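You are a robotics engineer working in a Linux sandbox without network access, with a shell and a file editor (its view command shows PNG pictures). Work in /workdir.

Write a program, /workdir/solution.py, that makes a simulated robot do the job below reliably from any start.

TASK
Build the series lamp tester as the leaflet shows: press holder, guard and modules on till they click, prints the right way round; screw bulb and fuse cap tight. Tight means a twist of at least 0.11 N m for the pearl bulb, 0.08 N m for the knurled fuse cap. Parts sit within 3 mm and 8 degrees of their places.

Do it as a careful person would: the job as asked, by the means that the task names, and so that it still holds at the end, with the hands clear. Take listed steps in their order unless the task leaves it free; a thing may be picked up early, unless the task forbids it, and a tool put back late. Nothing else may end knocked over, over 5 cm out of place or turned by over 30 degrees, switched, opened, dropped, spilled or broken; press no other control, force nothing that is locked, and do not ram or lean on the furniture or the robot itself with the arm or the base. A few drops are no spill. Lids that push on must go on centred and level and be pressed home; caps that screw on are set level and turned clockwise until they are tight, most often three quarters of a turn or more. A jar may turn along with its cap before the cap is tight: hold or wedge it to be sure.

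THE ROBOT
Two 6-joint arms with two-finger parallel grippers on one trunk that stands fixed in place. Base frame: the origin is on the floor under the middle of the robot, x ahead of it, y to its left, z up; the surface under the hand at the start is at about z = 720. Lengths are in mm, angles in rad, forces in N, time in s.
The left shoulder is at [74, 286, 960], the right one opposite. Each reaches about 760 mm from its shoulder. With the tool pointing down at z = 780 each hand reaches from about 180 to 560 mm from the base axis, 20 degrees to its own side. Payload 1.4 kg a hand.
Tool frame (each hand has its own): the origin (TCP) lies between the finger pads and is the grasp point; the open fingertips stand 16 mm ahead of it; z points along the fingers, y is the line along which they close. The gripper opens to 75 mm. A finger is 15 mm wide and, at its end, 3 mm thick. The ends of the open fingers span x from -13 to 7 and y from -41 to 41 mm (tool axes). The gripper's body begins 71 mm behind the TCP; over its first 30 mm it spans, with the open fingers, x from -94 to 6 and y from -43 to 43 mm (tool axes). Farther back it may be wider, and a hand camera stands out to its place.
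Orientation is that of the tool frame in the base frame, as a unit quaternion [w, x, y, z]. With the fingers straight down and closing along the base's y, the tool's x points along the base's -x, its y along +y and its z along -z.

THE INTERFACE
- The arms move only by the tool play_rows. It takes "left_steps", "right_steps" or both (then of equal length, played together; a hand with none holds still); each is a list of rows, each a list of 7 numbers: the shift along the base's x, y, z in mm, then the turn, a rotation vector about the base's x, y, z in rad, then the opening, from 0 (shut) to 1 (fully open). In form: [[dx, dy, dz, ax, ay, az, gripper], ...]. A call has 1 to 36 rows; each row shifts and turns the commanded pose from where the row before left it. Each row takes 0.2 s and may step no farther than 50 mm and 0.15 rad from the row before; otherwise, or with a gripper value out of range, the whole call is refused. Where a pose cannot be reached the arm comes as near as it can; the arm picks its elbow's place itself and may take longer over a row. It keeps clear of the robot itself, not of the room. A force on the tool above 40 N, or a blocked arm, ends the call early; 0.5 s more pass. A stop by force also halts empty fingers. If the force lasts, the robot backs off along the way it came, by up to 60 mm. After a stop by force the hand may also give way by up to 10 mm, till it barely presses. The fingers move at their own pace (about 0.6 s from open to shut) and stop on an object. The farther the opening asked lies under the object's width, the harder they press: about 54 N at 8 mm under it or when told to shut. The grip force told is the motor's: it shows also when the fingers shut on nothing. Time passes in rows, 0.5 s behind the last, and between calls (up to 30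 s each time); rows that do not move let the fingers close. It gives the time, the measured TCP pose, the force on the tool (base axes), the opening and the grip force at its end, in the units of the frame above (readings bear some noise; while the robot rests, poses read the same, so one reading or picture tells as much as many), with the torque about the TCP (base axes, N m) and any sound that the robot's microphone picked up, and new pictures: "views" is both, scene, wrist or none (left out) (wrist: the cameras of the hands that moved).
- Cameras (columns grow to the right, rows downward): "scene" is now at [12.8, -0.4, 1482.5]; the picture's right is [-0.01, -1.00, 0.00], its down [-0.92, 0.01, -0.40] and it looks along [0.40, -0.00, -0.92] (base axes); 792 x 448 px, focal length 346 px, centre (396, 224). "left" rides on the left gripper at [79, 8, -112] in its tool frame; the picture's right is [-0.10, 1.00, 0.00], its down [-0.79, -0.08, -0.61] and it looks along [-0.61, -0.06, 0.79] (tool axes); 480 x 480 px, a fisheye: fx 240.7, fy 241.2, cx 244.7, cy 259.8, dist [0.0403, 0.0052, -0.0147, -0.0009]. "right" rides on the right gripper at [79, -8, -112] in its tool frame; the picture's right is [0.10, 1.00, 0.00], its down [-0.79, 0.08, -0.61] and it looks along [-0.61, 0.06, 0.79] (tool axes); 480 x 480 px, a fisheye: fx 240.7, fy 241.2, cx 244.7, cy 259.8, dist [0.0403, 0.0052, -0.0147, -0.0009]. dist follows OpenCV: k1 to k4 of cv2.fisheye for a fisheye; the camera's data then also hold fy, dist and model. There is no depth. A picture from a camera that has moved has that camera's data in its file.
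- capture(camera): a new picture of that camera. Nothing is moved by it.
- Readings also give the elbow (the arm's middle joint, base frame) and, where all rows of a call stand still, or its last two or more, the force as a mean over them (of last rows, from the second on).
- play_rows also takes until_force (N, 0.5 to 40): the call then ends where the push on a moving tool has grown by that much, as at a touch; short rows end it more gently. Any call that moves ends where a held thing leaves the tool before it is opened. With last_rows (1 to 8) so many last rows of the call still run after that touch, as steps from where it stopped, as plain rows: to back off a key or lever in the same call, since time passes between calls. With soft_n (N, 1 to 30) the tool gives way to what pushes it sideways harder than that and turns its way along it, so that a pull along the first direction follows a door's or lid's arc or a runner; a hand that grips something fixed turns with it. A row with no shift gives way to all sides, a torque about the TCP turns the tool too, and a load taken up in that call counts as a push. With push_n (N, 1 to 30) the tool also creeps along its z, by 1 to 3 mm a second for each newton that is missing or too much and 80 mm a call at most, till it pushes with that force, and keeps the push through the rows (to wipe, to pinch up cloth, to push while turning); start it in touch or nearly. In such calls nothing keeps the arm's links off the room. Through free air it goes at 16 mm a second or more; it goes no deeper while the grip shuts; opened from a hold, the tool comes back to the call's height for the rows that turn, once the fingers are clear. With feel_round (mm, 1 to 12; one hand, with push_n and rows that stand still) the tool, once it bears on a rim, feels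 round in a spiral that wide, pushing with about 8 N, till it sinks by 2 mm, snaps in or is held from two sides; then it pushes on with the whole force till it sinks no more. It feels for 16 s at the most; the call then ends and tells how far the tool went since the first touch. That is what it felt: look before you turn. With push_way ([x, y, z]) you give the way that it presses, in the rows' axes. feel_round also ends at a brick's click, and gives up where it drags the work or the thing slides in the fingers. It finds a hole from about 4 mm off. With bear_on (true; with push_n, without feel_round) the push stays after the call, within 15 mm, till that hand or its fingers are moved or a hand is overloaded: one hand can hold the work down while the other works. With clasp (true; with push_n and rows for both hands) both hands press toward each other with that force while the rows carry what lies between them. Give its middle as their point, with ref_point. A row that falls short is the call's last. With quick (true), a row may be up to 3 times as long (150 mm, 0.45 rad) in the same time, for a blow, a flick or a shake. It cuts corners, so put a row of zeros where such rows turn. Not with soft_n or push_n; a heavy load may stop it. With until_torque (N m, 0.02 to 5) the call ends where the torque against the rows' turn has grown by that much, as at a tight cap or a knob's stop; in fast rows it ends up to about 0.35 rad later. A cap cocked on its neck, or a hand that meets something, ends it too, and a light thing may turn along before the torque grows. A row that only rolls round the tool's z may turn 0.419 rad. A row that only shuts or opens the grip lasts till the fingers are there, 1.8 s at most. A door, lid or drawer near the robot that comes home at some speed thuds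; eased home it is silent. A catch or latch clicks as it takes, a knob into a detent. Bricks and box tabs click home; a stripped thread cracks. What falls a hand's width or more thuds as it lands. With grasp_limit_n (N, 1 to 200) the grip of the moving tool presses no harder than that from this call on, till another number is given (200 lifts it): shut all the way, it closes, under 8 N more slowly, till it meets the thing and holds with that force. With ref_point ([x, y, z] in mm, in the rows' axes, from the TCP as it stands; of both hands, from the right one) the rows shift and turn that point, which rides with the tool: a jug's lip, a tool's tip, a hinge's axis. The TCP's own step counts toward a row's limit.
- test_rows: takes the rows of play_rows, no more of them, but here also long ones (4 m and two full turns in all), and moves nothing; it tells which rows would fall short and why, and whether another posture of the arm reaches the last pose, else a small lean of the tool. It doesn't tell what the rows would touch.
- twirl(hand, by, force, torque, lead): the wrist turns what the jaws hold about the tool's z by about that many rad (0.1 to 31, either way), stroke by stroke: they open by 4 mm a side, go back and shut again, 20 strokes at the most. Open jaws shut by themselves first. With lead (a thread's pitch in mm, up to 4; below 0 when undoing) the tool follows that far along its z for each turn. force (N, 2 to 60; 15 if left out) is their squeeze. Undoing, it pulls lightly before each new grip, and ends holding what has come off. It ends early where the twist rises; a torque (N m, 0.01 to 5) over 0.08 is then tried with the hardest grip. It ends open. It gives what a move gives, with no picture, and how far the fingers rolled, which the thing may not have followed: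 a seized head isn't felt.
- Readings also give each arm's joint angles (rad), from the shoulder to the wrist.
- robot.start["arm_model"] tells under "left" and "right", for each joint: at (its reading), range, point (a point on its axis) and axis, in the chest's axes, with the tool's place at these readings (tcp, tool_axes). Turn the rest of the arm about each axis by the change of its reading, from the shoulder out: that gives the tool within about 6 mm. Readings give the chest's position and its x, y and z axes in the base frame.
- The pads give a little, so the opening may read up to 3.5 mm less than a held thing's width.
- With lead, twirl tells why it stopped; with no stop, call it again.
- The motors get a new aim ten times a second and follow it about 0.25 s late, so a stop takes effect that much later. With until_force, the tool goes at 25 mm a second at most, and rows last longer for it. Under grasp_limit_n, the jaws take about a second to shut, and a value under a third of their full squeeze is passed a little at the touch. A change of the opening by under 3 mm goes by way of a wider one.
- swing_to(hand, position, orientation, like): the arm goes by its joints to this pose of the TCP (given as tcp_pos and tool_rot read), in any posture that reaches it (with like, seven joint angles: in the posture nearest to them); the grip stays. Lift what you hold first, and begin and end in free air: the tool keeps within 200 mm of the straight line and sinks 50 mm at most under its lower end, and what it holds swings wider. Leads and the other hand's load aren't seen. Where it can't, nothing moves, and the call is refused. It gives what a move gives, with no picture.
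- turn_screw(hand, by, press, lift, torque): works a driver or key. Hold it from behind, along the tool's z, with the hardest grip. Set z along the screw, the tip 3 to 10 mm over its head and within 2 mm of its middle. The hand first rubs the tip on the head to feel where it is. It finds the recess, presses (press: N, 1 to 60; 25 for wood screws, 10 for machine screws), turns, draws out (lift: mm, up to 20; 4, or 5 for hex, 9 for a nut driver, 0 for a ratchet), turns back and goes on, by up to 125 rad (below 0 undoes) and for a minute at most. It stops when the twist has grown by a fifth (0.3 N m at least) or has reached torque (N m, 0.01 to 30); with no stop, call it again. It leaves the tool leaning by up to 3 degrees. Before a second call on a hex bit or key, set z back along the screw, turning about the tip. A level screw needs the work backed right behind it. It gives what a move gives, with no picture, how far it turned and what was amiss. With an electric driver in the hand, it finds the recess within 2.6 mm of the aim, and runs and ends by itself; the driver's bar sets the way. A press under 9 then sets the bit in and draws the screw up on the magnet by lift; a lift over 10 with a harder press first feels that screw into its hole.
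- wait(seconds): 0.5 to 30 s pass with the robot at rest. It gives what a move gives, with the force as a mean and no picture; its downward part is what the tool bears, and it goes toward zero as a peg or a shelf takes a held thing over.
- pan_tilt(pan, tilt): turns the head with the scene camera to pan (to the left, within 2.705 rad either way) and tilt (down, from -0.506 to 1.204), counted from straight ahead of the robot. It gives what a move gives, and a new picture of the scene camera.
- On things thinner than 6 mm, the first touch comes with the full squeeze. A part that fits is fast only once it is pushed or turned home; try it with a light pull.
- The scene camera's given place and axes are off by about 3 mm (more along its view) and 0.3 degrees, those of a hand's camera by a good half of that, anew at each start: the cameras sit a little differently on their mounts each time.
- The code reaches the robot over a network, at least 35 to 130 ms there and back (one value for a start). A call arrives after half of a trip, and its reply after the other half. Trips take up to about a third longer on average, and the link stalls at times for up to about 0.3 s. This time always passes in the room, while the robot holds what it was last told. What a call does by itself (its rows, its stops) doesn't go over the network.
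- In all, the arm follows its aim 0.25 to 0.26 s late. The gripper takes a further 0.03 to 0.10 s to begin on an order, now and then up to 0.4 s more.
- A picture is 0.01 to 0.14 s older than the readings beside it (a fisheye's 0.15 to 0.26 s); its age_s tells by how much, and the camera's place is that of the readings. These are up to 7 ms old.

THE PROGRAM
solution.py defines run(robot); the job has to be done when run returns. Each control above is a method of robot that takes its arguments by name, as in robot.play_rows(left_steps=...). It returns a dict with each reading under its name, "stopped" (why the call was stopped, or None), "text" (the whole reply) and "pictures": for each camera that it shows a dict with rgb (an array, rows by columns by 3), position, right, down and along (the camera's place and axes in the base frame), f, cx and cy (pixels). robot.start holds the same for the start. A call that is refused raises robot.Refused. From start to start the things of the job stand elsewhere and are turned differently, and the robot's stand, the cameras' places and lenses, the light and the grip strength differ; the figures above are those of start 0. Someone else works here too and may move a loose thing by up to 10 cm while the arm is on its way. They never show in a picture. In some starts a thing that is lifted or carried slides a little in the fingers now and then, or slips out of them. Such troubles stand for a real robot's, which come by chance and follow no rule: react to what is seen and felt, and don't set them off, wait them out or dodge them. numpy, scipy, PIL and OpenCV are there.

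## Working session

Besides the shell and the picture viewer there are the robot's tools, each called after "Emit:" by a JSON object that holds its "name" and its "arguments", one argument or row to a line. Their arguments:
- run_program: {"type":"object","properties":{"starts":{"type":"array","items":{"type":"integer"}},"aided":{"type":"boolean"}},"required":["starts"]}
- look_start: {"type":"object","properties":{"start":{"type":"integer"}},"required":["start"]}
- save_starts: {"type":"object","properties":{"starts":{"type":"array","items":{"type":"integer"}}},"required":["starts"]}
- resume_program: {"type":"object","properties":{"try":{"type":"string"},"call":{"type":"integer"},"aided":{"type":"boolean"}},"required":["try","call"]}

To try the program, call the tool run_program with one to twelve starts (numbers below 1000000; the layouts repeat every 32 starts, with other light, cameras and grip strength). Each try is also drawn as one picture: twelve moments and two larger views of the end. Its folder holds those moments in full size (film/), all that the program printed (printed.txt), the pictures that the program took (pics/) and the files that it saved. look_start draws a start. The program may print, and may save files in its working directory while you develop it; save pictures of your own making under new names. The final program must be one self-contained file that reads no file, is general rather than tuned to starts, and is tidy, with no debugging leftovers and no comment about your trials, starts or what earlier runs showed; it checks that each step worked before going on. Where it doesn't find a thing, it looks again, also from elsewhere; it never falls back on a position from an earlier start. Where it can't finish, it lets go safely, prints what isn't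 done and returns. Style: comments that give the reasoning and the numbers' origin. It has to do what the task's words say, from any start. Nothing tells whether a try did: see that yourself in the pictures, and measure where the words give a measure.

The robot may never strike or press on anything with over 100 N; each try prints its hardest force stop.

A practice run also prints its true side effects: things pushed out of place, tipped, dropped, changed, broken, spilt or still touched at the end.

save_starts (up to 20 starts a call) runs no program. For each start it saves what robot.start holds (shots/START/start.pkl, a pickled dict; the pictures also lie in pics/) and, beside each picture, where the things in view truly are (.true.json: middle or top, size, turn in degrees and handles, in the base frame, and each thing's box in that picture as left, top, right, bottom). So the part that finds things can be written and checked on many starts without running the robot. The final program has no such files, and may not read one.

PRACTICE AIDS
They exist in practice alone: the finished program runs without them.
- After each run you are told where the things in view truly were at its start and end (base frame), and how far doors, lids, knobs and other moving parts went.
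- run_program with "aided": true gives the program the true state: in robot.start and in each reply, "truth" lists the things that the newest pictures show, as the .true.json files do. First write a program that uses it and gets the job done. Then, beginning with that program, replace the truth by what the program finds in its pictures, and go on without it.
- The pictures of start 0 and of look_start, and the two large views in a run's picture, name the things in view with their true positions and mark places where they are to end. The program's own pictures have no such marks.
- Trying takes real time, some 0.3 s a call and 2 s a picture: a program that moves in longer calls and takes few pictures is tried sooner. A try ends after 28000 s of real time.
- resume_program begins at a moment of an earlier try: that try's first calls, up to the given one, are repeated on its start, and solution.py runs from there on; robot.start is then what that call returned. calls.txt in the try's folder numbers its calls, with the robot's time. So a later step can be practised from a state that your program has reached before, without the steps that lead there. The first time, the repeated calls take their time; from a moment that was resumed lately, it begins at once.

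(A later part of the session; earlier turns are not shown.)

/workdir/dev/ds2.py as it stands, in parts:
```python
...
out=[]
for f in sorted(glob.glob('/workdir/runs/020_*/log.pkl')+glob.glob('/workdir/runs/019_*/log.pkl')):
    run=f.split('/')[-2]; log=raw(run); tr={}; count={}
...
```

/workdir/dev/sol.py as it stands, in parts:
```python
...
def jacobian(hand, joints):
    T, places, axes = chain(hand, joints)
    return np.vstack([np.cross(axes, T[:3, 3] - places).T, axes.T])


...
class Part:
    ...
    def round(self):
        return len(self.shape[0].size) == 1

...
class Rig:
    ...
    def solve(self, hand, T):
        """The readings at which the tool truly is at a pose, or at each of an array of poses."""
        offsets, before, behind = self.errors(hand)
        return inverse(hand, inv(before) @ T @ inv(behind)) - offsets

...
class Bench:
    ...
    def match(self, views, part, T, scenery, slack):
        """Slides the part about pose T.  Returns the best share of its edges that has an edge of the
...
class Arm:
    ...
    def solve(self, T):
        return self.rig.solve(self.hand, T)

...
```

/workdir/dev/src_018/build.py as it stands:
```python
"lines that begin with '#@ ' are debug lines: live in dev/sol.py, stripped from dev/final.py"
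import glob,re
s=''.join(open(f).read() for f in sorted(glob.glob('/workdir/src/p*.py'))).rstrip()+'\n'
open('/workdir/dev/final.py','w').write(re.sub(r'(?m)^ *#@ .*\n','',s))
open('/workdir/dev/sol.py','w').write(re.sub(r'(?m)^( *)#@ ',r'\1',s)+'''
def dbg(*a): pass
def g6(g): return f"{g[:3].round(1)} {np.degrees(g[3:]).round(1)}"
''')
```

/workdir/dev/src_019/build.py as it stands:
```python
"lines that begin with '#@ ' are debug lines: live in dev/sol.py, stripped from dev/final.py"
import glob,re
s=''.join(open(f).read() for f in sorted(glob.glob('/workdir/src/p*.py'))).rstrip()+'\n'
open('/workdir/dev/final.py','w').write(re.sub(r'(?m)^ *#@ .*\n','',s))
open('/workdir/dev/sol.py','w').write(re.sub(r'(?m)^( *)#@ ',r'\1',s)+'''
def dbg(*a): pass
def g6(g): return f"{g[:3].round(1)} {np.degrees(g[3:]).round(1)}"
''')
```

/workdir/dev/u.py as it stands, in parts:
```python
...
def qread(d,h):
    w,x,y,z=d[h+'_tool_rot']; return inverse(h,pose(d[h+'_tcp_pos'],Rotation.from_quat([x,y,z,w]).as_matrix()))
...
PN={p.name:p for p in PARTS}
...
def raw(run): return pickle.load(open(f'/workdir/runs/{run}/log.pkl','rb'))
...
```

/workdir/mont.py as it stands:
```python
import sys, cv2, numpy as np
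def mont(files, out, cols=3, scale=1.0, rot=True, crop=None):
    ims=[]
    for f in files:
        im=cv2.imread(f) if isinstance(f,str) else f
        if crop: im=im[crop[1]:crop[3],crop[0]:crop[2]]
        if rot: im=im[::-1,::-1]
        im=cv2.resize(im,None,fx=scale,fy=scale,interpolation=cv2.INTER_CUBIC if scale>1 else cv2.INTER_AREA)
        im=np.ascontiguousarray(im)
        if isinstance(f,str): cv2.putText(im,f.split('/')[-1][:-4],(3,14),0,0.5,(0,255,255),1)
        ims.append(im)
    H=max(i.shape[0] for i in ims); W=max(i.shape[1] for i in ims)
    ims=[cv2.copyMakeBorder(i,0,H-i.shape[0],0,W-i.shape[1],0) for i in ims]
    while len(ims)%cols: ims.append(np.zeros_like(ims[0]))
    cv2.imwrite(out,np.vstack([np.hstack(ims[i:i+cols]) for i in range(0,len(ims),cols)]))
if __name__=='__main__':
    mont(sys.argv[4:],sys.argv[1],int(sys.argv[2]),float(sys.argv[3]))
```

```bash
cd /workdir/dev; export OPENBLAS_NUM_THREADS=1; cat > j1.py <<'E'
from u import *
import re
R=[]
for f in sorted(glob.glob('/workdir/runs/020_*/log.pkl')+glob.glob('/workdir/runs/019_*/log.pkl')):
    run=f.split('/')[-2]; log=raw(run); seen=set()
    for l in open(f.replace('log.pkl','dbg.txt')):
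        m=re.match(r'(\d+) t\d+ went +\[(.*?)\] \[(.*?)\]',l)
        if not m: continue
        k=int(m[1]); d=log[k]
        if k in seen or log[k-1]['tag']!='insert' or not d['held']: continue
        seen.add(k); g=np.r_[np.fromstring(m[2],sep=' '),np.radians(np.fromstring(m[3],sep=' '))]; h=d['hand']; p=PN[d['held'][h][0]]
        if g[2]>p.mouth-3 or p.over or any('snap' in n for n in d['notes']): continue
        q=qread(d,h); q0=qread(log[k-1],h); e=g-[0,0,p.mouth-9,0,0,0]; dq=np.linalg.solve(jacobian(h,q),e)
        shaken=len(log[k-2]['kw'][h+'_steps'])==12
        R.append(np.r_[q[1:4],(q-dq-q0)*1000,dq*1000,e[:3]])
        print(run[4:],k,p.name[:9].ljust(9),h[0],int(shaken),q[1:4].round(1),'step',((q-dq-q0)*1000).round().astype(int),'err',(dq*1000).round().astype(int),e[:3].round(1))
R=np.array(R); print(R.mean(0),R.std(0),sep='\n')
E
python3 j1.py
```

```text
start68 146 lamp hold l 1 [ 0.6  0.3 -1.5] step [-10  23  25 -57  19  -7] err [ -2 -10   2 -11   0   0] [ 2.4 -2.2  5.3]
start68 229 lamp hold l 1 [ 0.6  0.1 -1.3] step [  0  29   8 -33   5   3] err [-1 -8  1 -1  0  1] [ 0.8 -0.8  3.4]
start68 340 bulb      l 1 [ 0.9 -0.3 -0.5] step [  0  18  19 -33   2   1] err [  2  -7  14 -16   0  -2] [ 0.4  0.8 -0.2]
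start69 101 lamp hold l 1 [ 1.  -0.5 -0.5] step [ -3  10  28 -38   3   4] err [ -1  -7  22 -19  -3  -3] [-1.1 -0.4 -2.1]
start70 110 bulb      l 0 [ 1.  -0.5 -0.5] step [ -2  23   4 -21   9   7] err [ 0  1 -2 -1  1 -2] [ 0.5 -0.6  0.2]
start105 39 voltmeter r 0 [ 1.  -0.4 -1.2] step [ -2   8  41 -60   2   0] err [-3 -2 -2  3  3  2] [ 0.3 -1.4  1.3]
start105 152 outlet    r 1 [ 0.8 -0.1 -1.2] step [  2  19  12 -30  -4  -2] err [  1 -16  10  -9  -2   2] [1.2 0.2 6. ]
start105 178 fuse      r 1 [ 1.1 -0.7 -0.9] step [  0   2  38 -46  -4  -3] err [  0   5 -13  13  -2  -3] [-0.2 -0.2  0.5]
start105 222 fuse cap  r 1 [ 1.1 -0.6 -1. ] step [  0   8  31 -40   2  -3] err [ 0 -3 -7  6 -2  0] [ 0.9 -0.5  3.4]
start105 307 lamp hold r 1 [ 0.9 -0.4 -1.2] step [  2  10  36 -54  -6   1] err [  0  -8  18 -16   1  -1] [-0.8  0.2  0. ]
start105 378 bulb      r 1 [ 0.8 -0.2 -1.3] step [ -2  12  37 -50   3  -2] err [ 0 -7  2 -2  3  0] [0.5 0.3 3.8]
start105 388 bulb      r 1 [ 0.7 -0.  -1.6] step [ -1  11  40 -63   1  -2] err [ 1 -6 -5  1 -1 -4] [1.6 1.3 5.1]
start105 465 bulb      r 1 [ 1.1 -0.8 -0.8] step [ -4 -14  77 -69   5  -1] err [ -1 -10  22 -26  -1  -1] [2.  0.  0.7]
start105 477 bulb      r 1 [ 1.  -0.7 -0.8] step [ -2   2  37 -35   4  -3] err [ -2  -3  14 -21   2   1] [ 1.7 -0.2 -1.2]
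start107 65 voltmeter r 0 [ 1.1 -0.7 -1. ] step [  1  12  29 -42   0   2] err [ 0 -7 -7  8  0  2] [0.9 0.7 5.8]
start107 126 outlet    r 1 [ 1.1 -0.7 -0.7] step [ -1   6  34 -43  -1  -1] err [-1 -7  8 -6 -1  0] [ 0.7 -0.5  1.5]
start107 162 fuse      r 1 [ 1.1 -0.7 -0.9] step [  0  11  23 -35   2   0] err [  0 -10   9  -1   3   3] [-0.7 -0.1  2.8]
start107 187 fuse cap  r 1 [ 1.1 -0.6 -0.9] step [  1  18  19 -34   1   2] err [  1 -10  -1  -1   1   1] [1.6 1.2 5.7]
start107 199 fuse cap  r 1 [ 1.1 -0.6 -1. ] step [ -1   8  30 -43   1   1] err [-1 -8  6 -7  1  2] [ 1.3 -0.   3.3]
start107 360 bulb      l 0 [ 0.9 -0.5 -0.9] step [  0   6  32 -38   0   0] err [ 0 -1  9 -9  0  0] [-0.4 -0.  -2. ]
start109 53 voltmeter r 0 [ 1.  -0.5 -0.5] step [  0  -3  48 -57  -2   5] err [ 0  3  1 -4  0  2] [ 0.1 -0.1 -1.8]
start109 81 switch    r 1 [ 0.9 -0.3 -0.8] step [  2  14  19 -32  -3  -3] err [  0 -11   1   2   1  -2] [0.7 0.7 4.8]
start109 113 outlet    r 1 [ 1.  -0.5 -0.5] step [ -2  19  18 -32   2   4] err [  0 -12  -1   5  -1   2] [ 1.2 -0.1  5.6]
start109 150 fuse      r 1 [ 1.  -0.5 -0.5] step [ -1   6  31 -43   0   1] err [-1 -3  3 -3 -2  1] [ 0.5 -0.9  0.7]
start109 172 fuse cap  r 1 [ 1.  -0.5 -0.5] step [ -4   6  41 -47   7  -2] err [ 2 -1 -9 10 -2 -2] [0.3 0.6 2.6]
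start109 202 fuse cap  r 1 [ 1.  -0.5 -0.6] step [  0  22  15 -38   3   3] err [ -1 -11   2  -2  -1   1] [ 1.4 -0.5  4.6]
start109 370 lamp hold r 1 [ 1.  -0.7 -0.7] step [ -1  -3  48 -53   2  -1] err [ 1  0  4 -2 -1  1] [-0.4 -0.  -0.8]
start109 397 bulb      r 1 [ 0.6  0.  -1.4] step [ -1  22  14 -31  -2  -2] err [-2 -9  5 -2  2  3] [ 0.2 -0.7  3.3]
start110 59 voltmeter r 1 [ 1.  -0.5 -0.8] step [ -2  15  22 -36  -1  -2] err [ 0 -8  2  1 -1  0] [0.4 0.1 3.5]
start110 81 switch    r 0 [ 1.  -0.6 -0.5] step [ -4  11  28 -40   4   0] err [ 0 -4 -2  2 -1  0] [0.7 0.2 2.3]
start110 124 outlet    r 1 [ 0.9 -0.4 -0.5] step [  1  10  23 -35   2   1] err [  1 -10  -2   9   0  -1] [-0.1  0.6  5.1]
start110 156 fuse      r 1 [ 0.9 -0.4 -0.5] step [  2  16  22 -37  -3   2] err [ 1 -1 -2  2  0  0] [-0.3  0.6  0.8]
start110 181 fuse cap  r 1 [ 0.7  0.1 -1.3] step [ -1  24  15 -40  -1  -4] err [-2 -6  0 -5  2  1] [1.9 0.3 3. ]
start110 230 fuse cap  r 1 [ 0.7  0.1 -1.3] step [ -1  25  14 -42   3  -3] err [ 2 -1 -4 -2  1  0] [1.2 1.6 1.7]
start110 252 fuse cap  r 1 [ 0.7  0.  -1.2] step [ -1  21  15 -37   1  -1] err [-1 -2 -2  1  1  1] [ 0.7 -0.1  1.2]
start110 329 lamp hold l 1 [ 0.9 -0.4 -0.5] step [  2  11  23 -34  -8  -3] err [  1  -9  18 -17   5  -3] [ 0.1  1.2 -0.6]
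start110 352 bulb      l 1 [ 0.8 -0.4 -0.4] step [  7  17  20 -34 -11  -3] err [-3 -6  4 -5  4  1] [ 0.5 -0.9  1.8]
start111 55 voltmeter r 1 [ 1.  -0.5 -1.1] step [  1  11  24 -36  -5  -5] err [ 0 -6  5 -4  0  2] [0.4 0.4 2.2]
start111 81 switch    r 1 [ 0.9 -0.4 -0.9] step [  1  12  18 -34   5   8] err [ 1 -9  0  2  1  2] [0.3 0.9 4.4]
start111 102 outlet    r 0 [ 1.  -0.6 -0.7] step [  1  19  11 -25   2   3] err [ 0 -6  4 -5 -1  0] [0.9 0.3 2.1]
start111 134 fuse      r 1 [ 1.  -0.6 -0.9] step [  0  14  30 -42   0   0] err [ 0 -4  4 -2 -2  1] [-0.1 -0.5  0.8]
start111 154 fuse cap  r 1 [ 1.  -0.6 -0.9] step [  1   9  24 -36   2  -2] err [ 0 -4 -5 -1  1  4] [1.9 0.5 3.6]
start111 175 fuse cap  r 1 [ 1.1 -0.7 -0.9] step [ -1  12  21 -37   1  -3] err [-1 -3  3 -7  0  1] [ 1.4 -0.   1.2]
start111 202 fuse cap  r 0 [ 1.  -0.6 -0.9] step [  3   8  32 -41  -3  -4] err [ 1 -4  4 -2 -2 -2] [-0.3  0.2  1. ]
start111 556 lamp hold l 1 [ 1.1 -0.7 -0.9] step [  -3  -42  133 -120    6   -1] err [-3  1 -6  8 -2  0] [-1.2 -1.4  0.7]
start111 580 bulb      l 1 [ 0.9 -0.5 -1. ] step [ -3   5  32 -40  15   2] err [ 0 -6  5 -5  1  2] [ 0.4 -0.2  2.2]
start115 65 voltmeter l 1 [ 1.  -0.5 -0.8] step [  0  11  32 -45   0   3] err [ -1 -11  17 -15   2   0] [ 0.1 -0.2  1.3]
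start115 91 switch    r 1 [ 1.  -0.6 -0.7] step [ -5   5  32 -39   5  -4] err [-1  1  1 -4  4  4] [ 0.5  0.3 -0.6]
start115 120 outlet    r 1 [ 1.  -0.5 -0.6] step [ -6   2  32 -44  15   4] err [  0   2 -11  12  -6   2] [ 0.7 -0.6  1.9]
start115 139 fuse      r 0 [ 1.  -0.6 -0.5] step [  1  19  20 -38  -3  -3] err [ -1   8 -23  20   2   4] [0.6 0.5 1.8]
start115 162 fuse cap  l 1 [ 1.1 -0.6 -0.8] step [  0   8  29 -39   1  -1] err [  1  -3 -12   7  -3  -4] [ 1.9 -0.9  4.7]
start115 169 fuse cap  l 1 [ 1.1 -0.7 -0.8] step [  1  12  28 -42   1   0] err [ 0 -6  2  3  0 -2] [-0.2  0.2  2.6]
start115 203 fuse cap  r 1 [ 1.  -0.5 -0.6] step [  3  19  16 -30  -6  -7] err [ 1 -4 10 -4 -2 -4] [-1.3 -0.8 -0.3]
start115 230 fuse cap  r 1 [ 1.  -0.5 -0.8] step [  0  12  25 -39  -3  -1] err [-1 -7  6 -8  1  1] [1.1 0.3 1.9]
start115 249 fuse cap  r 1 [ 1.  -0.6 -0.5] step [  2  14  22 -35   3   1] err [  1  -3 -17   8  -2   1] [2.5 2.  6. ]
start123 48 voltmeter r 1 [ 1.  -0.5 -0.5] step [  2  19  17 -35  -1  -2] err [ 1 -6 -9 14  5  1] [0.  1.2 5.5]
start123 70 switch    r 0 [ 0.9 -0.3 -0.7] step [  3  22  10 -27  -2  -2] err [-3 -2 -1 -2  4  2] [ 1.4 -0.1  1.4]
start123 110 outlet    r 1 [ 1.  -0.5 -0.5] step [  0  15  25 -42  -1   0] err [ 1 -7  1  4 -1 -1] [-0.3  0.1  2.9]
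start123 135 fuse      r 1 [ 1.  -0.6 -0.5] step [  0   9  28 -38  -2  -2] err [ 0 -5 -4  9 -4  2] [-0.  -0.6  3.5]
start123 157 fuse cap  r 1 [ 0.7  0.1 -1.3] step [  2  21  15 -37   0   1] err [  2 -12   2  -1  -2   1] [1.4 0.7 5.3]
start123 192 fuse cap  r 1 [ 0.7  0.1 -1.3] step [  2  21  12 -37  -3  -2] err [  2 -11   5  -4  -2  -1] [0.4 0.6 3.7]
start123 357 bulb      r 1 [ 0.6 -0.  -1.4] step [  2  23   5 -19  -3   0] err [ 2 -1 -2 -3  0  0] [0.7 1.5 1.7]
start96 60 voltmeter r 1 [ 1.1 -0.6 -0.8] step [  0  12  32 -43  -3  -4] err [-1 -4  4 -2 -3  2] [ 0.5 -0.8  1.1]
start96 86 switch    r 1 [ 1.  -0.5 -0.7] step [ -1  17  10 -21   4   1] err [  0 -12  11  -7   0   3] [0.2 0.2 3. ]
start96 145 fuse      r 1 [ 1.  -0.6 -0.8] step [ -1  10  27 -38   2   2] err [-1 -7  4 -2  1  3] [ 0.6 -0.4  2.8]
start96 169 fuse cap  r 1 [ 1.  -0.6 -0.8] step [  0  11  23 -38  -2  -3] err [ 0 -3  2 -7  0  0] [1.3 0.7 1.2]
start96 247 lamp hold l 1 [ 1.  -0.7 -0.6] step [  0  13  26 -39   2  -1] err [  0 -12   6  -5  -2   2] [ 0.9 -0.9  4.5]
start96 275 bulb      l 0 [ 1.1 -1.  -0.4] step [ -4  67 -83  45  12   2] err [  1 -18  34 -22   3  -1] [0.3 0.8 0.4]
[  0.94  -0.45  -0.84  -0.42  12.65  25.35 -39.18   1.07  -0.42  -0.13  -5.61   2.3   -2.16   0.05   0.41   0.58   0.06   2.29]
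[ 0.13  0.26  0.3   2.35 11.9  21.7  16.74  5.01  2.89  1.13  4.77  9.15  8.66  2.07  1.89  0.81  0.75  2.08]
```

```bash
cd /workdir; wc -l src/*.py; cat go.sh
```

```text
    8 src/build.py
  143 src/p0_head.py
  127 src/p1_shapes.py
  116 src/p2_kit.py
  258 src/p3_see.py
   95 src/p4_rig.py
  278 src/p5_bench.py
  165 src/p6_arm.py
  180 src/p7_plan.py
  369 src/p8_job.py
 1739 total
#!/bin/sh
# builds, freezes a copy and points solution.py at it; $1 = extra arguments of trial()
cd /workdir && python3 src/build.py && cp dev/sol.py dev/sol_s.py && cat > solution.py <<EOT
import os, sys; os.environ['OPENBLAS_NUM_THREADS']='1'; sys.path.insert(0,'/workdir/dev')
import sol_s, wrap
def run(robot): wrap.trial(sol_s,robot,$1)
EOT
```

```bash
cd /workdir; cat src/p0_head.py src/p1_shapes.py src/p2_kit.py
```

```text
"""Builds the series lamp tester with two soft arms and their hand cameras.

The arms' readings are off by millimetres and degrees, while the parts fit with half a
millimetre of play.  So everything is measured in the hands' pictures, by fitting the edges of
simple solids, and a part is always measured against the case in one and the same picture.

Lengths are in mm, angles in rad; a pose is a 4 x 4 matrix in the base frame unless told otherwise.
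"""
import copy
import itertools
from contextlib import suppress
from dataclasses import dataclass, field, replace
from functools import cached_property, lru_cache

import cv2
import numpy as np
from scipy import ndimage
from scipy.linalg import block_diag
from scipy.spatial.transform import Rotation


class Trouble(Exception):
    """A step did not go as planned; the job looks again and makes a new plan."""


# ---------------------------------------------------------------------------------- geometry

X, Y, Z = np.eye(3)
DOWN = np.diag([-1., 1, -1])        # the tool straight down, its camera on the robot's side


def rot(vector):
    return cv2.Rodrigues(np.asarray(vector, float))[0]


def pose(place=(0, 0, 0), axes=np.eye(3)):
    T = np.eye(4)
    T[:3, :3], T[:3, 3] = axes, place
    return T


def turn(vector):
    return pose(axes=rot(vector))


def inv(T):
    return pose(-T[:3, :3].T @ T[:3, 3], T[:3, :3].T)


def carry(T, points):
    return np.asarray(points, float) @ T[:3, :3].T + T[:3, 3]


def up(T, height):
    return pose(Z * height) @ T


def gap(A, B):
    """The shift and the rotation vector that take pose B to pose A."""
    return np.r_[A[:3, 3] - B[:3, 3], Rotation.from_matrix(A[:3, :3] @ B[:3, :3].T).as_rotvec()]


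def nudge(T, step):
    """Undoes gap: T shifted, and turned about its own origin."""
    return pose(T[:3, 3] + step[:3], rot(step[3:6]) @ T[:3, :3])


def alike(A, B, shift, angle):
    return np.all(abs(A[:3, 3] - B[:3, 3]) < shift) and np.all(abs(gap(A, B)[3:]) < angle)


def yaw_of(T):
    return np.arctan2(T[1, 0], T[0, 0])


def upright(T):
    return T[2, 2] > .98


def unit(v):
    return v / (np.linalg.norm(v, axis=-1, keepdims=True) + 1e-12)


def tool(place, yaw=0., tilt=0.):
    """A tool pose whose fingers lean away from the robot by tilt."""
    return pose(place, rot(Z * yaw) @ rot(-Y * tilt) @ DOWN)


# -------------------------------------------------------------------------------- kinematics

# Taken from the robot's arm model.  With all joints at zero the upper arm stands upright, the
# forearm is level and the tool points down.  Each link leads from one joint to the next.
SIDE = {'left': 1, 'right': -1}
JOINT_AXES = np.array([Z, Y, Y, Y, X, Z])
LINKS = np.array([[20, 0, 0], [0, 0, 264], [245, 0, 60], [0, 0, -74], [0, 0, 0], [-44, 0, -166.3]])
JOINT_LOW = np.array([-2.4, -1.5, -1.2, -3.0, -1.45, -1.98])
JOINT_HIGH = np.array([2.4, 2.0, 1.4, -0.07, 1.45, 1.98])


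def shoulder(hand):
    return np.array([60., 300 * SIDE[hand], 960])


def chain(hand, joints):
    """The tool's pose, and each joint's place and axis."""
    place, axes, places, turns = shoulder(hand), np.eye(3), [], []
    for axis, link, angle in zip(JOINT_AXES, LINKS, joints):
        places.append(place)
        turns.append(axes @ axis)
        axes = axes @ rot(axis * angle)
        place = place + axes @ link
    return pose(place, axes @ DOWN), np.array(places), np.array(turns)


def forward(hand, joints):
    return chain(hand, joints)[0]


def jacobian(hand, joints):
    T, places, axes = chain(hand, joints)
    return np.vstack([np.cross(axes, T[:3, 3] - places).T, axes.T])


def inverse(hand, T):
    """The joints (elbow up) for a pose or an array of poses; NaN where it is out of reach."""
    R = T[..., :3, :3] @ DOWN
    wrist = T[..., :3, 3] - R @ LINKS[5] - shoulder(hand)
    swing = np.arctan2(wrist[..., 1], wrist[..., 0])
    cos, sin = np.cos(swing)[..., None], np.sin(swing)[..., None]
    ahead, aside = cos * R[..., 0, :] + sin * R[..., 1, :], cos * R[..., 1, :] - sin * R[..., 0, :]
    pitch = np.arctan2(ahead[..., 2], R[..., 2, 2])
    out = np.hypot(wrist[..., 0], wrist[..., 1]) - LINKS[0, 0] - LINKS[3, 2] * np.sin(pitch)
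    rise = wrist[..., 2] - LINKS[3, 2] * np.cos(pitch)
    upper, fore, span = LINKS[1, 2], np.linalg.norm(LINKS[2]), np.hypot(out, rise)
    with np.errstate(invalid='ignore'):
        lift = np.arccos((upper ** 2 + span ** 2 - fore ** 2) / (2 * upper * span))
        drop = np.arccos((fore ** 2 + span ** 2 - upper ** 2) / (2 * fore * span))
    lean = np.pi / 2 - np.arctan2(rise, out) - lift
    elbow = np.arctan2(LINKS[2, 2], LINKS[2, 0]) + lift + drop - np.pi / 2
    return np.stack([swing, lean, elbow, pitch - lean - elbow, np.arcsin(np.clip(-aside[..., 2], -1, 1)),
                     np.arctan2(aside[..., 0], aside[..., 1])], -1)


# ------------------------------------------------------------------------------------ shapes

@lru_cache(None)
def outline(size, step):
    """Points round a circle (one size) or a rectangle (two), and their outward normals."""
    if len(size) == 1:
        count = max(12, int(np.pi * size[0] / step))
        angle = (np.arange(count) + .5) * 2 * np.pi / count
        normals = np.outer(np.cos(angle), X) + np.outer(np.sin(angle), Y)
        return normals * size[0] / 2, normals
    sides = []
    for out, along, (depth, length) in ((X, Y, size), (-X, Y, size), (Y, X, size[::-1]), (-Y, X, size[::-1])):
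        reach = length / 2 - min(2, length / 4)                     # corners are blurred: keep off them
        row = np.outer(np.linspace(-reach, reach, max(2, int(length / step))), along)
        sides.append((row + out * depth / 2, 0 * row + out))
    return np.concatenate(sides, 1)


@dataclass
class Solid:
    """An upright box (two sizes) or cylinder (one size).  With no height it is a flat mark.

    rims tells which outlines show in pictures: t(op), b(ottom), s(ides); 'ball' makes it a ball.
    Its edges are rounded with the radius bevel.
    """
    size: tuple
    low: float
    high: float
    colour: str
    rims: str = 'tbs'
    bevel: float = 0.
    frame: np.ndarray = field(default_factory=pose)

    def hull(self):
        """Points round the solid's top and bottom, whose convex hull it is."""
        ring = outline(self.size, self.size[0] / 6)[0]
        if len(self.size) == 2:
            ring = np.vstack([ring, [(i * self.size[0], j * self.size[1], 0) for i in (-.5, .5) for j in (-.5, .5)]])
        if self.rims == 'ball':
            rings = [ring * np.cos(a) + Z * (self.low + self.size[0] * (1 + np.sin(a)) / 2)
                     for a in np.linspace(-np.pi / 2, np.pi / 2, 9)]
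        else:
            rings = [ring + Z * self.low, ring + Z * self.high]
        return carry(self.frame, np.vstack(rings))

    def distance(self, points):
        """About how far outside the solid the points lie; negative inside."""
        local = (points - self.frame[:3, 3]) @ self.frame[:3, :3]
        x, y, z = local[..., 0], local[..., 1], local[..., 2] - (self.low + self.high) / 2
        if self.rims == 'ball':
            return np.sqrt(x * x + y * y + z * z) - self.size[0] / 2
        beyond = [abs(z) - (self.high - self.low) / 2]
        beyond += [np.hypot(x, y) - self.size[0] / 2] if len(self.size) == 1 else [abs(x) - self.size[0] / 2, abs(y) - self.size[1] / 2]
        if self.bevel:
            return np.sqrt(sum(np.maximum(b + self.bevel, 0) ** 2 for b in beyond)) - self.bevel
        return np.max(beyond, 0)

    def edges(self, eye, step):
        """The silhouette seen from eye: runs of points, each with its tangent and a direction out of the solid."""
        eye = carry(inv(self.frame), eye)
        size = tuple(length - 2 * self.bevel for length in self.size)       # the core that the bevel is wrapped round
        low, high, radius = self.low + self.bevel, self.high - self.bevel, size[0] / 2
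        ring, normals = outline(size, step)
        found = []
        if self.rims == 'ball':
            middle = Z * (low + radius)
            toward, near = unit(eye - middle), radius / np.linalg.norm(eye - middle)
            across = unit(np.cross(toward, [0, 1, .01]))
            normals = normals[:, :2] @ [across, np.cross(toward, across)]
            found.append((middle + radius * (near * toward + np.sqrt(1 - near ** 2) * normals),
                          np.cross(toward, normals), normals))
        elif self.low == self.high:
            if eye[2] > high:
                found.append((ring + Z * high, np.cross(Z, normals), normals))
        else:
            facing = np.sum((eye - ring) * normals, 1) > 0
            for rim, height, out in (('t', high, Z), ('b', low, -Z)):
                if rim in self.rims:
                    pick = facing != ((eye - Z * height) @ out > 0)
                    found.append((ring[pick] + Z * height, np.cross(Z, normals[pick]), normals[pick] + out))
            if 's' in self.rims:
                if len(size) == 1:
                    half = np.arccos(min(1, radius / np.hypot(*eye[:2])))
                    corners = [radius * rot(Z * side * half) @ unit(eye * [1, 1, 0]) for side in (-1, 1)]
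                else:
                    a, b = size[0] / 2, size[1] / 2
                    corners = [np.array([i * a, j * b, 0]) for i in (-1, 1) for j in (-1, 1)
                               if (i * eye[0] > a) != (j * eye[1] > b)]
                heights = np.arange(low + 1, high - .9, step)
                found += [(corner + np.outer(heights, Z), Z, unit(corner)) for corner in corners]
        runs = []
        for points, tangents, outward in found:
            across = unit(np.cross(tangents, points - eye))
            across *= np.sign(np.sum(across * outward, -1, keepdims=True))
            run = np.stack(np.broadcast_arrays(points + self.bevel * across, tangents, across), 1) @ self.frame[:3, :3].T
            run[:, 0] += self.frame[:3, 3]
            runs.append(run)
        return runs


def mark(size, place, colour, turned=(0, 0, 0)):
    return Solid(size, 0, 0, colour, frame=pose(place, rot(turned)))


def placed(shape, T):
    """A shape is a list of solids; this one stands at pose T."""
    return [replace(solid, frame=T @ solid.frame) for solid in shape]


def hull(shape):
    return np.vstack([solid.hull() for solid in shape])


def distance(shape, points):
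    nearest = np.full(points.shape[:-1], np.inf)
    for solid in shape:
        if solid.high > solid.low:
            nearest = np.minimum(nearest, solid.distance(points))
    return nearest


def hidden(shape, points, eye):
    """Which points the shape hides from the eye.  The red guard is an open cage and hides none."""
    rays = points[..., None, :] + unit(eye - points)[..., None, :] * 1.5 * 1.21 ** np.arange(24)[:, None]
    return (distance([solid for solid in shape if solid.colour != 'red'], rays) < -.05).any(-1)


# ----------------------------------------------------------------------------------- the kit

# The kit's measures were taken from pictures of it.  A part's origin is the middle of its foot;
# the case's is the middle of its panel.  Both have x pointing away from whoever reads the print.
TABLE = 720.
PANEL = 770.
PAD_TOP = {'left pad': 744., 'right pad': 736.}


@dataclass(eq=False)
class Part:
    name: str
    shape: list
    seat: tuple             # its foot in the case's frame, when it is home
    mouth: float            # how high over the seat its foot stays if it misses the way in
    play: float             # how far off centre the mouth still takes it
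    holds: tuple            # for each place to hold it: how low the fingertips may go from above, how high
    #                         from below, and its width there (along its x and y, or the diameter)
    squeeze: float = 200    # grip force; 200 is all there is
    hole: tuple = ()        # its hole in the panel
    light: tuple = ()       # points of its print that are lighter than those opposite them
    press: tuple = ()       # where fingertips may press it on: the height, and by how much they open less than its width
    thread: tuple = ()      # pitch, turns to the stop, twist to stop at, grip force that slips at about twice that
    sunk: float = 0         # how deep it may stand in a hole of its pad
    over: float = 0         # how far it must come straight down to its mouth
    cocks: tuple = (.25,)   # tilts at which it may come to rest in its mouth
    ends_alike: bool = False

    @property
    def round(self):
        return len(self.shape[0].size) == 1

    @property
    def middle(self):
        return Z * max(solid.high for solid in self.shape) / 2

    @property
    def start(self):
        """How high over its seat its thread takes it."""
        return self.thread[0] * self.thread[1] if self.thread else 0

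    @property
    def symmetry(self):
        """The turns about its own axis that make no difference to it."""
        count = 24 if self.round else 1 if self.light else 2
        return np.array([turn(Z * 2 * np.pi * k / count) for k in range(count)])

    @cached_property
    def rests(self):
        """The poses in which it can lie on a level surface with its middle over the origin; upright first."""
        points, found = hull(self.shape) - self.middle, {(0, 0, 1): pose()}
        tilts = np.radians(np.arange(0, 360, 2))
        for axis in (Y,) if self.round else (Y, X):
            heights = np.array([-carry(turn(axis * tilt), points)[:, 2].min() for tilt in tilts])
            stable = heights == ndimage.minimum_filter(heights, 15, mode='wrap')
            for tilt, height in zip(tilts[stable], heights[stable]):
                if not self.round or tilt <= np.pi / (1 + self.ends_alike):
                    T = pose(Z * height) @ turn(axis * tilt) @ pose(-self.middle)
                    found.setdefault(tuple(T[2, :3].round(1)), T)
        return list(found.values())

    def stances(self, step, tumbled):
        """Its upright rest, or all its rests, at every yaw that makes a difference, step degrees apart."""
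        return [turn(Z * np.radians(yaw)) @ rest for rest in self.rests[:None if tumbled else 1]
                for yaw in np.arange(0, 360 / (len(self.symmetry) if abs(rest[2, 2]) > .99 else 1), step)]


PARTS = [
    Part('voltmeter',
         [Solid((29.1, 43.7), .9, 22, 'dark', 'bs'), Solid((35.7, 49.8), 22, 33.6, 'dark', bevel=.7),
          mark((24, 44.5), (3, 0, 33.5), 'print')],
         seat=(30, -22, -22), mouth=22, play=1.0, holds=((25, 31, (36, 50)),), hole=(31, 45), cocks=(.25, .5),
         light=((12, 12, 33.5), (12.5, 0, 33.5), (12, -12, 33.5)), press=(33, 10)),
    Part('switch',
         [Solid((26.2, 20.5), 1, 22, 'dark', 'bs'), Solid((31.8, 25.7), 21.8, 30.7, 'dark', bevel=.9),
          mark((21.9, 15.9), (-.4, 0, 32.9), 'green', Y * -.104)],
         seat=(-33, 2, -22), mouth=22, play=1.0, holds=((25, 30, (32, 26)),), hole=(28, 22), cocks=(.25, .5),
         light=((-6.8, 3, 32.2), (-6.8, -3, 32.2), (6, 0, 33.6), (7.5, 0, 33.7)), press=(30.7, 6)),
    Part('outlet',
         [Solid((22.4, 43.5), 1, 22, 'dark', 'bs'), Solid((28.8, 49.8), 21.3, 30.2, 'white', bevel=.5),
          mark((6.1, 7), (0, 8.3, 30.3), 'dark'), mark((6.1, 7), (0, -8.3, 30.3), 'dark')],
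         seat=(-33, -66, -22), mouth=22, play=1.0, holds=((25, 29, (29, 50)),), hole=(24, 45), cocks=(.25, .5),
         press=(30.2, 10)),
    Part('fuse',
         [Solid((6,), 5.8, 25.6, 'beige', ''), Solid((6,), 0, 32, 'metal')],
         seat=(33, -88, -12), mouth=22, play=.8, holds=((24, 30, (6,)),), sunk=13, ends_alike=True),
    Part('fuse cap',
         [Solid((17.2,), 0, 3, 'dark', 'bs'), Solid((21.8,), 2.2, 21.5, 'dark', bevel=3.1)],
         seat=(33, -88, 4), mouth=16, play=1.3, holds=((8, 19, (22,)),), thread=(1.6, 3, .13, 28)),
    Part('lamp holder',
         [Solid((34,), 0, 18, 'white', 'bs'), Solid((57.6,), 18.1, 24.7, 'white', bevel=1.4),
          Solid((48.8,), 23.4, 31.6, 'white', 'ts', 1), Solid((39.5,), 28, 58.2, 'white', 'ts', 1.6),
          mark((27.9,), (0, 0, 57.4), 'brass')],
         seat=(12, 68, -18), mouth=17, play=1.1, holds=((39, 52, (40,)), (14, 28, (57.6,))), hole=(35,),
         press=(58, 9), cocks=(.25, .45)),
    Part('bulb',
         [Solid((26.2,), 3.4, 20, 'metal', 'bs'), Solid((10,), 0, 3.4, 'metal', ''), Solid((33,), 27, 40, 'white', ''),
          Solid((44.6,), 30.2, 74.8, 'white', 'ball')],
         seat=(12, 68, 16), mouth=24, play=1.3, holds=((42, 62, (44,)),), squeeze=20, thread=(3.6, 2.5, .17, 14),
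         sunk=21, cocks=(.25, .55, .85)),
    Part('guard',
         [Solid((54.4,), .2, 10, 'red', 'bs'), Solid((54.7,), 42.2, 51, 'red', 'bs'),
          Solid((54.6,), 74.7, 88.2, 'red'), mark((15.8,), (0, 0, 100.2), 'red')],
         seat=(12, 68, 5), mouth=8, play=1.2, holds=((73, 52, (54,)),), squeeze=35, press=(101, 46), over=78),
]

CASE = [Solid((130, 230), -24, 0, 'cream', 't'), Solid((126, 226), TABLE - PANEL, -24, 'dark', ''),
        mark((130, 230), (0, 0, 0), 'cream')]
FUSE_TUBE = Solid((12.7,), 1, 10, 'dark', 'ts', frame=pose((33, -88, 0)))
PAD = [Solid((184, 164), -24, 0, 'pink', ''), mark((181, 161), (0, 0, 0), 'pink')]
PAD_HOLE = mark((28,), (-45, -41, 0), 'dark')       # in the left pad; it looks much like the fuse cap
# An A3 card that leans back; its origin is the middle of its lower edge.
LEAFLET = [Solid((297, 420), -120, 0, 'white', '', frame=turn(-Y * 1.1) @ pose(X * 148.5)),
           Solid((297, 420), 0, 0, 'white', '', frame=turn(-Y * 1.1) @ pose(X * 148.5))]
```

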